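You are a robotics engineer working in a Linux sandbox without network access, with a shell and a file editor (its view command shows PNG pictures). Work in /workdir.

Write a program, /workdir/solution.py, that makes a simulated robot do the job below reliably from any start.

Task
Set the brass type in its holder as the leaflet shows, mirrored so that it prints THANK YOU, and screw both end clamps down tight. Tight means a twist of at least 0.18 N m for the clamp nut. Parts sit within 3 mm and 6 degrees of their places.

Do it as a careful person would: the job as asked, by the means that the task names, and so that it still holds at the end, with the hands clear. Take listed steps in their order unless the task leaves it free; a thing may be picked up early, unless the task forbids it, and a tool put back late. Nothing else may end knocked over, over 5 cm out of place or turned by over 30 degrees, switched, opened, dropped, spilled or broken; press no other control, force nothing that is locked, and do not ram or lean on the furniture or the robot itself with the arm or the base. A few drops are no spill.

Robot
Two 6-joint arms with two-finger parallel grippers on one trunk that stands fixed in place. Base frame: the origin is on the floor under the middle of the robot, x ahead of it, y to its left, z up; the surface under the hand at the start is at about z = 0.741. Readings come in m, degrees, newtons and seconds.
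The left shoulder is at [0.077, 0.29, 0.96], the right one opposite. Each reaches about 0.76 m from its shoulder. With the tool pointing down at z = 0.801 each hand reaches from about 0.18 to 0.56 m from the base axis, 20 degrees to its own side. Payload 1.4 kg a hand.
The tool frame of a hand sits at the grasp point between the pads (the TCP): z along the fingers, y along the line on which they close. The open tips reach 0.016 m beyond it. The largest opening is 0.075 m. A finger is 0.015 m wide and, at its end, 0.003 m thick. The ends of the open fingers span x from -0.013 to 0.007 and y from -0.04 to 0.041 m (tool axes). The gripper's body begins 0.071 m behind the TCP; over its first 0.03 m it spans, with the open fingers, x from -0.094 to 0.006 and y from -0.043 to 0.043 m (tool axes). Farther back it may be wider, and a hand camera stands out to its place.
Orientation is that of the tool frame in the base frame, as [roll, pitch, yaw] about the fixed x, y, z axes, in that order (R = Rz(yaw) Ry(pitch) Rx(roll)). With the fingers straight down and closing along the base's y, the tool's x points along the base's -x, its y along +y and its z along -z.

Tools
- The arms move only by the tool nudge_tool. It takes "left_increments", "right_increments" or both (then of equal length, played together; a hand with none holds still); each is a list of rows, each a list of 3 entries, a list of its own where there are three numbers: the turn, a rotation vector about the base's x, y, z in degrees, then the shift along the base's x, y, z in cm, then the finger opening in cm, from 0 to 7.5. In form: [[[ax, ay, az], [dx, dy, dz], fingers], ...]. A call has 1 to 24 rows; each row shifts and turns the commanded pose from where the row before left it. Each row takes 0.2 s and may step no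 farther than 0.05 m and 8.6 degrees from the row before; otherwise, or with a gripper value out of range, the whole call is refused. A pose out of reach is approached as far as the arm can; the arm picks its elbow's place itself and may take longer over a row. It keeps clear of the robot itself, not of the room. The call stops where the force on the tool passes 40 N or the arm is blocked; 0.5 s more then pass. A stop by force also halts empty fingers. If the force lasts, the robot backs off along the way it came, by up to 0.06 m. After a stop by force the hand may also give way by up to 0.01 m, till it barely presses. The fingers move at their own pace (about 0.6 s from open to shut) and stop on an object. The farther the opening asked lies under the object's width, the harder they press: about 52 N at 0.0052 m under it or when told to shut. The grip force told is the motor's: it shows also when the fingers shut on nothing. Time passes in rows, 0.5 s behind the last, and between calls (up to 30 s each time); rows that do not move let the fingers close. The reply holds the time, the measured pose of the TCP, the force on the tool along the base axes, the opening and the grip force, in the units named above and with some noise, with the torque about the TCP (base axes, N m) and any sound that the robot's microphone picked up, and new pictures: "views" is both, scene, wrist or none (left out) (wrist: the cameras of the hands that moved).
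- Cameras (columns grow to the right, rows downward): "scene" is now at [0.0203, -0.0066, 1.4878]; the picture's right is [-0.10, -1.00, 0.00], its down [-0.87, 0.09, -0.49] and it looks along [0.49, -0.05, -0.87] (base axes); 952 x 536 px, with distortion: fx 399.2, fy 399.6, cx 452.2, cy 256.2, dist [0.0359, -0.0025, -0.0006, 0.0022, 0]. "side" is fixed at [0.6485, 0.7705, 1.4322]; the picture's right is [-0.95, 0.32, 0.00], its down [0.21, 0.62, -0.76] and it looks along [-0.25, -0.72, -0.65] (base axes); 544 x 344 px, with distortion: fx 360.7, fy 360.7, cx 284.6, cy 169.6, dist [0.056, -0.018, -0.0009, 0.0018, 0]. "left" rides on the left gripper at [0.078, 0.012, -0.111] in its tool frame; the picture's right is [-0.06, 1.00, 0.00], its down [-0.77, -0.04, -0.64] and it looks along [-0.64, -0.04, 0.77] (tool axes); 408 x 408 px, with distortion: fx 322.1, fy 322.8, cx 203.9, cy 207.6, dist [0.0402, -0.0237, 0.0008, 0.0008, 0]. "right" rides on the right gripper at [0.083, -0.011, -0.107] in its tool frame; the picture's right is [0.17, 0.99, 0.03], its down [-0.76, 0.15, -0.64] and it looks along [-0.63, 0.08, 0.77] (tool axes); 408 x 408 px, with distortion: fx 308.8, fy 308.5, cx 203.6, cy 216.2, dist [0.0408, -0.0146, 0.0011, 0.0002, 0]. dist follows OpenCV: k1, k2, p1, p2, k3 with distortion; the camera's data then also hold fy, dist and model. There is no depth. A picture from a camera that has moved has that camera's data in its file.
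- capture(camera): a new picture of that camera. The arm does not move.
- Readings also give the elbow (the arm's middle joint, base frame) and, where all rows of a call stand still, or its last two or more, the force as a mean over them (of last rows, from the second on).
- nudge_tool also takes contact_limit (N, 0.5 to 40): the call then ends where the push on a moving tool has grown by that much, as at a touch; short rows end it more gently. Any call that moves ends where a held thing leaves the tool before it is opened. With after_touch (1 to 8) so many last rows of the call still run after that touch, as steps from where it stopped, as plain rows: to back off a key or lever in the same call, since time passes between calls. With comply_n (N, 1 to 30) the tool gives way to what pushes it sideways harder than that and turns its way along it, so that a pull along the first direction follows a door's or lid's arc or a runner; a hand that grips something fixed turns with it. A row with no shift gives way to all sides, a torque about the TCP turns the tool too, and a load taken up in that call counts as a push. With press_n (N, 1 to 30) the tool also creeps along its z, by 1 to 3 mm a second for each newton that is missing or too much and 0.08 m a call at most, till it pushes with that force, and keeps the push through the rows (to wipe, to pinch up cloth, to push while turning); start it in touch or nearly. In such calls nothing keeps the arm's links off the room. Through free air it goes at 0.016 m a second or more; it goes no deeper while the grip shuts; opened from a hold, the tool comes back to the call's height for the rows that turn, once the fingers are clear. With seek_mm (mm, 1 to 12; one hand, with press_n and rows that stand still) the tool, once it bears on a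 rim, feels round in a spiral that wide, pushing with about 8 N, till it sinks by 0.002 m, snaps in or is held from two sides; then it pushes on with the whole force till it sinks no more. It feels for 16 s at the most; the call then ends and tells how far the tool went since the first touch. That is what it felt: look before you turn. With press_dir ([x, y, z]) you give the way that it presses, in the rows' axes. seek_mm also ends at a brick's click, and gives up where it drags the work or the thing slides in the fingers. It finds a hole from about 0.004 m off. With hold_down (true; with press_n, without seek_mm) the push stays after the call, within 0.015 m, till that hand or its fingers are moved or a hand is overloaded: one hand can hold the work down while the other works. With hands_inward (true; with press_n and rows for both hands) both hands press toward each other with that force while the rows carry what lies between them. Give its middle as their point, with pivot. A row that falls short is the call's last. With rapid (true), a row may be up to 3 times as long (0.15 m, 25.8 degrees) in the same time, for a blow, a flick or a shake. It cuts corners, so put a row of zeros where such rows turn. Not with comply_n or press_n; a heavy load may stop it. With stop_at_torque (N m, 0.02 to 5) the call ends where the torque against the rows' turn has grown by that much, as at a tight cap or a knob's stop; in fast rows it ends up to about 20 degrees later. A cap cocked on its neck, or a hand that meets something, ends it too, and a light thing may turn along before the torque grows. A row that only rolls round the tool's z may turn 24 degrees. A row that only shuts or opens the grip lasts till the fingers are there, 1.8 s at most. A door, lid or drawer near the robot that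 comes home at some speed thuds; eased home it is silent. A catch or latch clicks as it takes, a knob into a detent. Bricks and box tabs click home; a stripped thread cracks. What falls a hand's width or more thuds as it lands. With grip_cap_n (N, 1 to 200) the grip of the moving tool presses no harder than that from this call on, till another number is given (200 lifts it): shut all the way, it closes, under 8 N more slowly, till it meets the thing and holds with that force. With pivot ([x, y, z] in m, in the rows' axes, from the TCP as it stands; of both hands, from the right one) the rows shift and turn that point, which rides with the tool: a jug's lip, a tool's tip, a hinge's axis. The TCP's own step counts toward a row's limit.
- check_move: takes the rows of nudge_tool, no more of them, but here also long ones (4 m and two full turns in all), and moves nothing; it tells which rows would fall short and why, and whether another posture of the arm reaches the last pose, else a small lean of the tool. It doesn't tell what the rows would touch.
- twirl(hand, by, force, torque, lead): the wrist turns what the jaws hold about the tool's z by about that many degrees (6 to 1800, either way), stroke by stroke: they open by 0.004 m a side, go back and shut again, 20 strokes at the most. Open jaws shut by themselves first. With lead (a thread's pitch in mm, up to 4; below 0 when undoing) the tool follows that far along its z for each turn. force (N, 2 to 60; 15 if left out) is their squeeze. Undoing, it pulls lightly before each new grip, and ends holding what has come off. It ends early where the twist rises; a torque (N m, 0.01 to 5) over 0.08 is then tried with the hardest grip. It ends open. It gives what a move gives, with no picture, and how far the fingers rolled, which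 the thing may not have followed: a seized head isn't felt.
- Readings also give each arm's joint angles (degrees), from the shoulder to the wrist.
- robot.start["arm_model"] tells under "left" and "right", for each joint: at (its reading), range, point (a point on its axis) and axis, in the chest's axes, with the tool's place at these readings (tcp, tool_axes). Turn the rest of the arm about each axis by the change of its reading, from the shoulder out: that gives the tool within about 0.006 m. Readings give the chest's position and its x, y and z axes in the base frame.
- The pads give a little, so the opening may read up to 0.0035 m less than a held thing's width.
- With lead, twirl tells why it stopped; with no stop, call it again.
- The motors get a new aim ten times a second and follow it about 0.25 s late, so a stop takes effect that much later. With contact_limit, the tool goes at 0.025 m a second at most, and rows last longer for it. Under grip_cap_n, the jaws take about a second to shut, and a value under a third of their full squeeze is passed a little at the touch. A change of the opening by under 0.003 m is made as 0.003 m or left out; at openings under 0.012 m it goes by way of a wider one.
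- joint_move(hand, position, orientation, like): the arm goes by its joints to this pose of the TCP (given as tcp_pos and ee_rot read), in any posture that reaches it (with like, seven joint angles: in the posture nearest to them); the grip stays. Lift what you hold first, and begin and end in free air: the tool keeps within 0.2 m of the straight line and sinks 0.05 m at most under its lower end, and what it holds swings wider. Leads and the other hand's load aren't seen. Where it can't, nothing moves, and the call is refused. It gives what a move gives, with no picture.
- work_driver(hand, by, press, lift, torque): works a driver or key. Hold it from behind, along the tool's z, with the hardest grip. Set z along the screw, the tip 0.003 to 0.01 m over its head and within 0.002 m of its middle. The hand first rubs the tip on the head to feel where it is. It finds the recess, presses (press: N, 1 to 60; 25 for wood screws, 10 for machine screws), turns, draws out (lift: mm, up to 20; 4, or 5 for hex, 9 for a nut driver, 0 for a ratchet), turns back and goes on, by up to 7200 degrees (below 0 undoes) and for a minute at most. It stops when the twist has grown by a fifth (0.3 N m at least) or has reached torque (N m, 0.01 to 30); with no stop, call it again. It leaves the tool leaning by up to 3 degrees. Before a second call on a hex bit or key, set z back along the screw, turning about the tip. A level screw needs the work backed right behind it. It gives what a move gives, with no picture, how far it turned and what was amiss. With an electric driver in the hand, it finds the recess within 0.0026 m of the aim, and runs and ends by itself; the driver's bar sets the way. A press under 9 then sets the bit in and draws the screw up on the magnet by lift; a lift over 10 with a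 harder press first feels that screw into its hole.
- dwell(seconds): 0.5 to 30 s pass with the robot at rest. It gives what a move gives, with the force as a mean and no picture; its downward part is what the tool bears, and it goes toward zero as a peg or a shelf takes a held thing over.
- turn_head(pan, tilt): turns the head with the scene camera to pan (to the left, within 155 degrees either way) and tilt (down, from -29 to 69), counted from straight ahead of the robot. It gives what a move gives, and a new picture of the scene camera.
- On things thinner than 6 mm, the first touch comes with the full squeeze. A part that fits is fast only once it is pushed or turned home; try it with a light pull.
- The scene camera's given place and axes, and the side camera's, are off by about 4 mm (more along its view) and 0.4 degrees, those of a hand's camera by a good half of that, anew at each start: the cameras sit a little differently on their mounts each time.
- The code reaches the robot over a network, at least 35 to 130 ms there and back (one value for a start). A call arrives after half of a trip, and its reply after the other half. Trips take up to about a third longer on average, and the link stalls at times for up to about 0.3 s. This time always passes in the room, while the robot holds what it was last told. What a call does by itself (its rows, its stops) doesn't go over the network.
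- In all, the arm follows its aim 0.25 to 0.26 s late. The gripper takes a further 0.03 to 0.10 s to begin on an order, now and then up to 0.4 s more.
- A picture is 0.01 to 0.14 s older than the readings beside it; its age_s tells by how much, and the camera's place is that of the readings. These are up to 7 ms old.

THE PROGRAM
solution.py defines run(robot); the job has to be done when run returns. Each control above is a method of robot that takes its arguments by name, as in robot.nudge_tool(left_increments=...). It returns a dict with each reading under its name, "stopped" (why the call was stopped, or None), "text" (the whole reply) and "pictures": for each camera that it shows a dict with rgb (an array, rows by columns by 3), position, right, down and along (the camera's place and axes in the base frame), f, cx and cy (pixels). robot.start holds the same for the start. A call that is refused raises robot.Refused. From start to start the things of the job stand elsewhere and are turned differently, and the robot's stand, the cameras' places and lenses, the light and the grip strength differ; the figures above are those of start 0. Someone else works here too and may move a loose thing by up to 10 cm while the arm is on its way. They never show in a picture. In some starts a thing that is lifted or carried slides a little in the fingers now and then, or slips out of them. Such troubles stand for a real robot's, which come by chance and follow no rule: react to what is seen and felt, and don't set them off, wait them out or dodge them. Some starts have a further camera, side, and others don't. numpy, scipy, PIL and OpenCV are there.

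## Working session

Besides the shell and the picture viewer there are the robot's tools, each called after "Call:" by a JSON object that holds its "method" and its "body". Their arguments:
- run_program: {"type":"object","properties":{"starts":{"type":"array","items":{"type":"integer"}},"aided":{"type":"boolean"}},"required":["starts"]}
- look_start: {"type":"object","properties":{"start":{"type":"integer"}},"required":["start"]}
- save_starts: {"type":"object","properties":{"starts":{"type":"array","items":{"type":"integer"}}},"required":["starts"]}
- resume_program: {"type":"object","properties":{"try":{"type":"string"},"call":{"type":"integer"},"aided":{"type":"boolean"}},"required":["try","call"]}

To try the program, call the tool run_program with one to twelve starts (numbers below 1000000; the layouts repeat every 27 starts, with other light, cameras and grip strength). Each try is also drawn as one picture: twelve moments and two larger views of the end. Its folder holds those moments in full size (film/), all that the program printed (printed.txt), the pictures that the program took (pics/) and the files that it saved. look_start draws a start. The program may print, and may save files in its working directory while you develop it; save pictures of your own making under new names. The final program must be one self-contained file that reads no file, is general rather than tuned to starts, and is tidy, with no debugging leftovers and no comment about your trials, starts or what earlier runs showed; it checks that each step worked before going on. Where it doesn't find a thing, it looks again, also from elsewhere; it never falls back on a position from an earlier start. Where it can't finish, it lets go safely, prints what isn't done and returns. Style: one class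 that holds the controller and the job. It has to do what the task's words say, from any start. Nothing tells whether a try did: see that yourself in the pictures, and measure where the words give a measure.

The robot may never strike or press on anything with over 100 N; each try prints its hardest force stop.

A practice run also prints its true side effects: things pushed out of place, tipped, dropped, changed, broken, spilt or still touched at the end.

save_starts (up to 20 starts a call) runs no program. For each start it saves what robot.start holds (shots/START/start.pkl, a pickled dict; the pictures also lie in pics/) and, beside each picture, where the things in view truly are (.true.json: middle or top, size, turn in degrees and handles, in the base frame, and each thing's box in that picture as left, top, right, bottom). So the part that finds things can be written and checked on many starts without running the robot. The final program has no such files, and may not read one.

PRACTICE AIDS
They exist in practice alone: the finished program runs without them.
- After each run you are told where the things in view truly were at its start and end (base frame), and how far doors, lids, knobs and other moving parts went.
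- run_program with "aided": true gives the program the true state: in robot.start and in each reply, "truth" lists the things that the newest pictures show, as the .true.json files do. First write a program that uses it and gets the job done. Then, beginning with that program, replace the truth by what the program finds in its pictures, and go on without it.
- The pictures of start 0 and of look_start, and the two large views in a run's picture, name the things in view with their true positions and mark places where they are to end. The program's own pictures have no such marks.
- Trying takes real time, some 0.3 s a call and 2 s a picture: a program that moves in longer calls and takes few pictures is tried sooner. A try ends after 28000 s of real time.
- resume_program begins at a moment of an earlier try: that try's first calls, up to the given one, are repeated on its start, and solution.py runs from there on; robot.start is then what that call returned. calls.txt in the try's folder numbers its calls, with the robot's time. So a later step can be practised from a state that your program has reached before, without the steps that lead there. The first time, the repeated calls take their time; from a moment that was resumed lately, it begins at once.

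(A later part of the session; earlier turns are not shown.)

```bash
cd /workdir && md5sum solution.py runs/065_start1258/solution.py && python3 - <<'E'
import numpy as np
nom=np.array([73.75,57.05,39.0,20.65,3.15,-16.05,-35.8,-54.5,-72.95])
D={
1239:([(457,-13),(458,3),(461,21),(463,40),(465,57),(467,76),(469,98),(472,116),(474,134)],[(453,-46),(477,168)],[(452,-58),(479,180)]),
1248:([(531,55),(531,71),(531,89),(531,107),(531,124),(531,144),(530,164),(531,182),(530,201)],[(531,21),(530,235)],[(531,9),(530,248)]),
1249:([(560,2),(559,19),(558,37),(557,56),(556,73),(554,92),(553,112),(552,130),(551,148)],[(562,-32),(548,183)],[(563,-44),(547,194)]),
1250:([(480,-75),(480,-58),(481,-40),(481,-22),(482,-5),(482,14),(482,34),(483,54),(484,72)],[(478,-108),(484,106)],[(478,-121),(484,118)]),
1251:([(499,0),(501,16),(502,34),(504,52),(506,69),(508,88),(510,107),(512,126),(514,146)],[(495,-33),(518,180)],[(494,-46),(519,192)]),
1252:([(442,9),(439,25),(438,43),(436,61),(434,77),(432,97),(430,118),(428,137),(426,155)],[(444,-25),(422,189)],[(446,-37),(421,201)]),
1253:([(548,-138),(547,-122),(545,-104),(545,-86),(543,-69),(542,-50),(541,-29),(539,-9),(538,10)],[(549,-172),(536,44)],[(551,-183),(535,55)]),
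1254:([(539,-58),(540,-41),(542,-24),(544,-6),(545,12),(547,32),(549,52),(550,70),(552,89)],[(536,-91),(556,123)],[(534,-104),(556,134)]),
1255:([(445,-39),(446,-23),(447,-5),(448,13),(450,31),(451,50),(453,69),(454,88),(456,107)],[(443,-73),(458,142)],[(441,-85),(459,154)]),
1256:([(451,-9),(452,7),(453,25),(453,43),(454,60),(455,79),(456,99),(457,118),(458,138)],[(449,-42),(459,172)],[(449,-55),(459,184)]),
1257:([(443,-41),(441,-24),(441,-5),(439,14),(438,30),(437,49),(436,69),(434,88),(433,106)],[(445,-74),(431,141)],[(446,-86),(430,153)]),
1258:([(451,-91),(452,-75),(452,-57),(452,-39),(453,-22),(454,-2),(454,17),(455,36),(456,55)],[(450,-125),(456,89)],[(450,-137),(457,102)]),
}
for s,(t,c,n) in D.items():
    t=np.array(t,float);n=np.array(n,float);c=np.array(c,float)
    m=n.mean(0);u=(n[0]-n[1]);L=np.linalg.norm(u);u/=L;v=np.array([-u[1],u[0]])
    e=(t-m)@u-nom
    print(s,round(L,1),np.round(e,1),'max',round(abs(e).max(),1),'across',round(abs((t-m)@v).max(),1),'clamps',np.round((c-m)@u,1),'yaw',round(np.degrees(np.arctan2(u[1],u[0])),1))
E
grep -n "def tighten" -A48 solution.py; grep -n "TIGHT" solution.py; ls runs/065_start1248/pics | tail -8
```

```text
954777850c121226975baac0399af0d8  solution.py
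954777850c121226975baac0399af0d8  runs/065_start1258/solution.py
1239 239.5 [ 0.7  1.4  1.3  0.5  0.9  1.  -1.4 -0.9 -0.5] max 1.4 across 0.9 clamps [ 107.7 -107.6] yaw -96.5
1248 239.0 [-0.2  0.5  0.5  0.9  1.4  0.6  0.3  1.   0.4] max 1.4 across 0.7 clamps [ 107.5 -106.5] yaw -89.8
1249 238.5 [-0.6 -0.9 -0.9 -1.6 -1.1 -1.  -1.3 -0.6 -0.2] max 1.6 across 0.9 clamps [ 107.2 -108.2] yaw -86.2
1250 239.1 [-0.2 -0.5 -0.5 -0.2  0.3  0.5  0.3 -1.  -0.6] max 1.0 across 1.2 clamps [ 106.5 -107.5] yaw -91.4
1251 239.3 [-0.4  0.2  0.3  0.5  0.9  1.   1.6  1.2 -0.4] max 1.6 across 0.5 clamps [ 106.6 -107.6] yaw -96.0
1252 239.3 [-0.3  0.2  0.3  0.5  1.9  1.  -0.4 -0.8 -0.4] max 1.9 across 0.8 clamps [ 107.5 -107.6] yaw -84.0
1253 238.5 [ 0.4  1.1  1.   1.4  1.8  2.   0.7 -0.6 -1.2] max 2.0 across 0.7 clamps [ 108.2 -108.2] yaw -86.2
1254 239.0 [-0.5 -0.8  0.1  0.4 -0.2 -1.1 -1.4 -0.7 -1.4] max 1.4 across 0.9 clamps [ 106.4 -108.6] yaw -95.3
1255 239.7 [-0.1  0.6  0.6  0.9  0.3  0.5  1.2  0.9  0.2] max 1.2 across 0.5 clamps [ 107.7 -107.8] yaw -94.3
1256 239.2 [-0.2  0.5  0.5  0.9  1.3  1.5  1.2  0.9 -0.7] max 1.5 across 0.9 clamps [ 106.6 -107.6] yaw -92.4
1257 239.5 [ 0.9  0.5 -0.4 -1.1  0.3  0.5  0.2 -0.1  0.3] max 1.1 across 0.8 clamps [ 107.7 -107.7] yaw -86.2
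1258 239.1 [-0.2  0.5  0.5  0.9  1.4  0.5  1.3  1.   0.4] max 1.4 across 0.9 clamps [ 107.6 -106.5] yaw -91.7
1922:    def tighten(self, step):
1923-        """Screws the started nut down, stroke by stroke."""
1924-        move = self.plan_strokes(step)
1925-        arm, grasp = move.arm, grasp_pose("nut", move.heading, move.lean, 0)
1926-
1927-        def grasping(turn=0.0):
1928-            return self.seat(step, 0, thread_left(step) + 0.5 * MM, turn) @ grasp
1929-
1930-        self.use(arm)
1931-        self.travel(arm, shifted(grasping(), 15 * MM * EZ), opening_for("nut", 0))
1932-        self.see_holder(self.look(arm))
1933-        self.glide(arm, grasping(), 0.15)
1934-        for count in range(int(1.5 * THREAD_LENGTH / THREAD_LEAD / move.sweep)):
1935-            if self.tool(arm)[2, 3] > grasping()[2, 3] + 3 * MM:
1936-                self.lower(arm, grasping())
1937-            self.set_fingers(arm, 0)
1938-            if abs(arm.width + PAD_GIVE - 2 * NUT_RADIUS) > 2 * MM:
1939-                self.open_up(arm)
1940-                if not self.stays(step):
1941-                    self.take_back(step)
1942-                raise Setback("the nut was not gripped on its stud")
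1943-            tight = self.stroke(arm, step, grasping(), move.sweep)
1944-            step.part.level = nut_level(step)
1945-            self.open_up(arm)
1946-            if tight and thread_left(step) > 1.5 * MM:
1947-                raise Setback("the nut binds before it is down")
1948-            if tight:
1949-                return
1950-            if count % 3 == 1:
1951-                self.see_holder(self.look(arm))
1952-            self.follow(arm, [grasping(turn) for turn in np.linspace(-move.sweep, 0, 30)[1:]])
1953-        raise Setback("the nut did not get tight")
1954-
1955-    # ------------------------------------------------------------ the job
1956-
1957-    def steps_left(self):
1958-        return [step for step in self.steps if not step.done]
1959-
1960-    def loose(self):
1961-        return [part for part in self.lying() if part.name and all(part is not step.part for step in self.steps)]
1962-
1963-    def free_hands(self):
1964-        """Puts down what a hand still holds and opens its fingers."""
1965-        for arm in self.arms:
1966-            if arm.held and arm.width > 8 * MM:
1967-                self.put_down(arm, self.plan_rest(arm))
1968-            elif arm.opening == 0:
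1969-                self.forget(arm.held)
1970-                self.open_up(arm)
1017:TIGHT = ((2, 0.33), (7, 0.22))
1894:                if any(len(twists) >= count and min(twists[-count:]) > least for count, least in TIGHT):
988_left.json
988_left.png
991_left.json
991_left.png
993_left.json
993_left.png
999_left.json
999_left.png
```

View /workdir/runs/065_start1248/film.png

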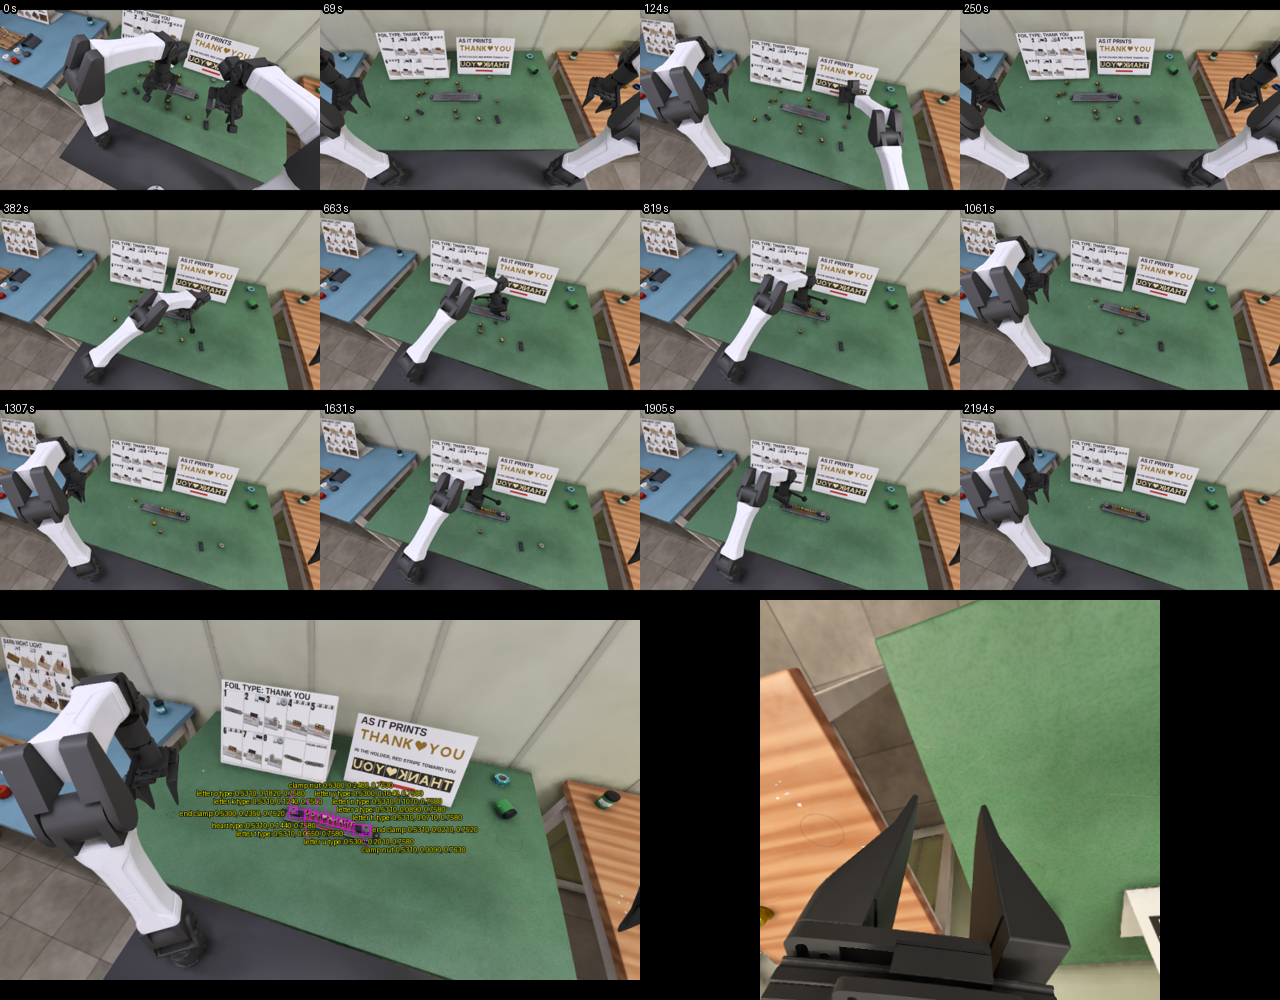

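```bash
cd /workdir && python3 - <<'E'
import glob,cv2,numpy as np,os
rows=[]
for s in (1248,1253,1258):
    P=[p for p in glob.glob(f'runs/065_start{s}/pics/*.png') if 'left' in p or 'right' in p]
    P.sort(key=lambda p:int(os.path.basename(p).split('_')[0]))
    rows.append(np.hstack([cv2.imread(p) for p in (P[-1],P[-3],P[-5])]))
cv2.imwrite('dev/final_rows.png',np.vstack(rows))
E
```

```text
(no output)
```

View /workdir/dev/final_rows.png

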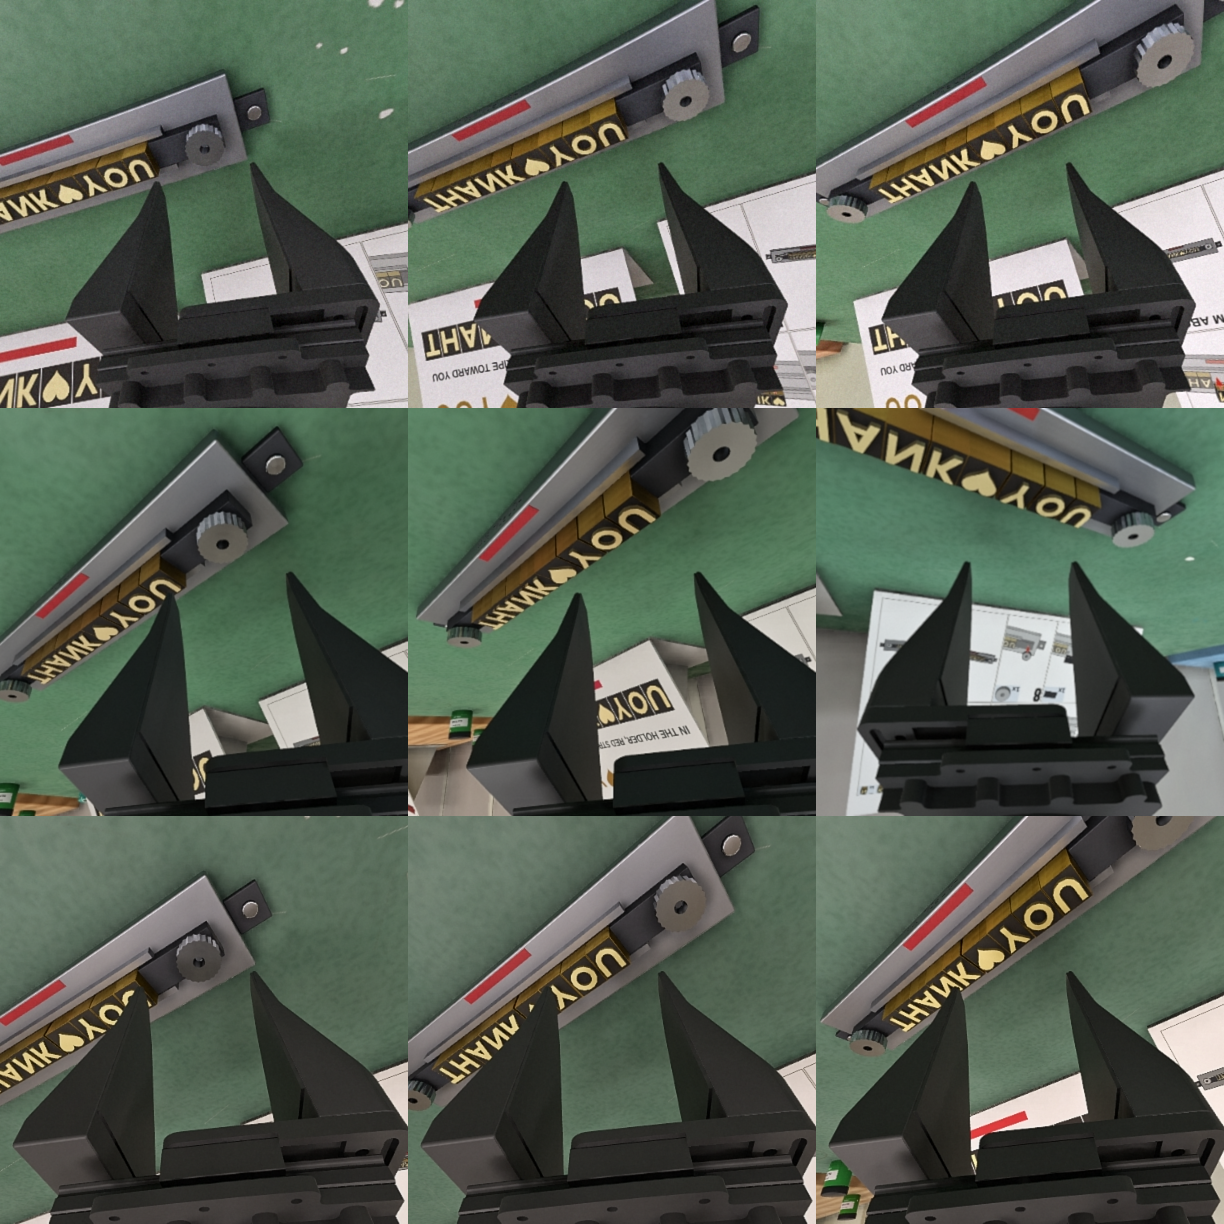

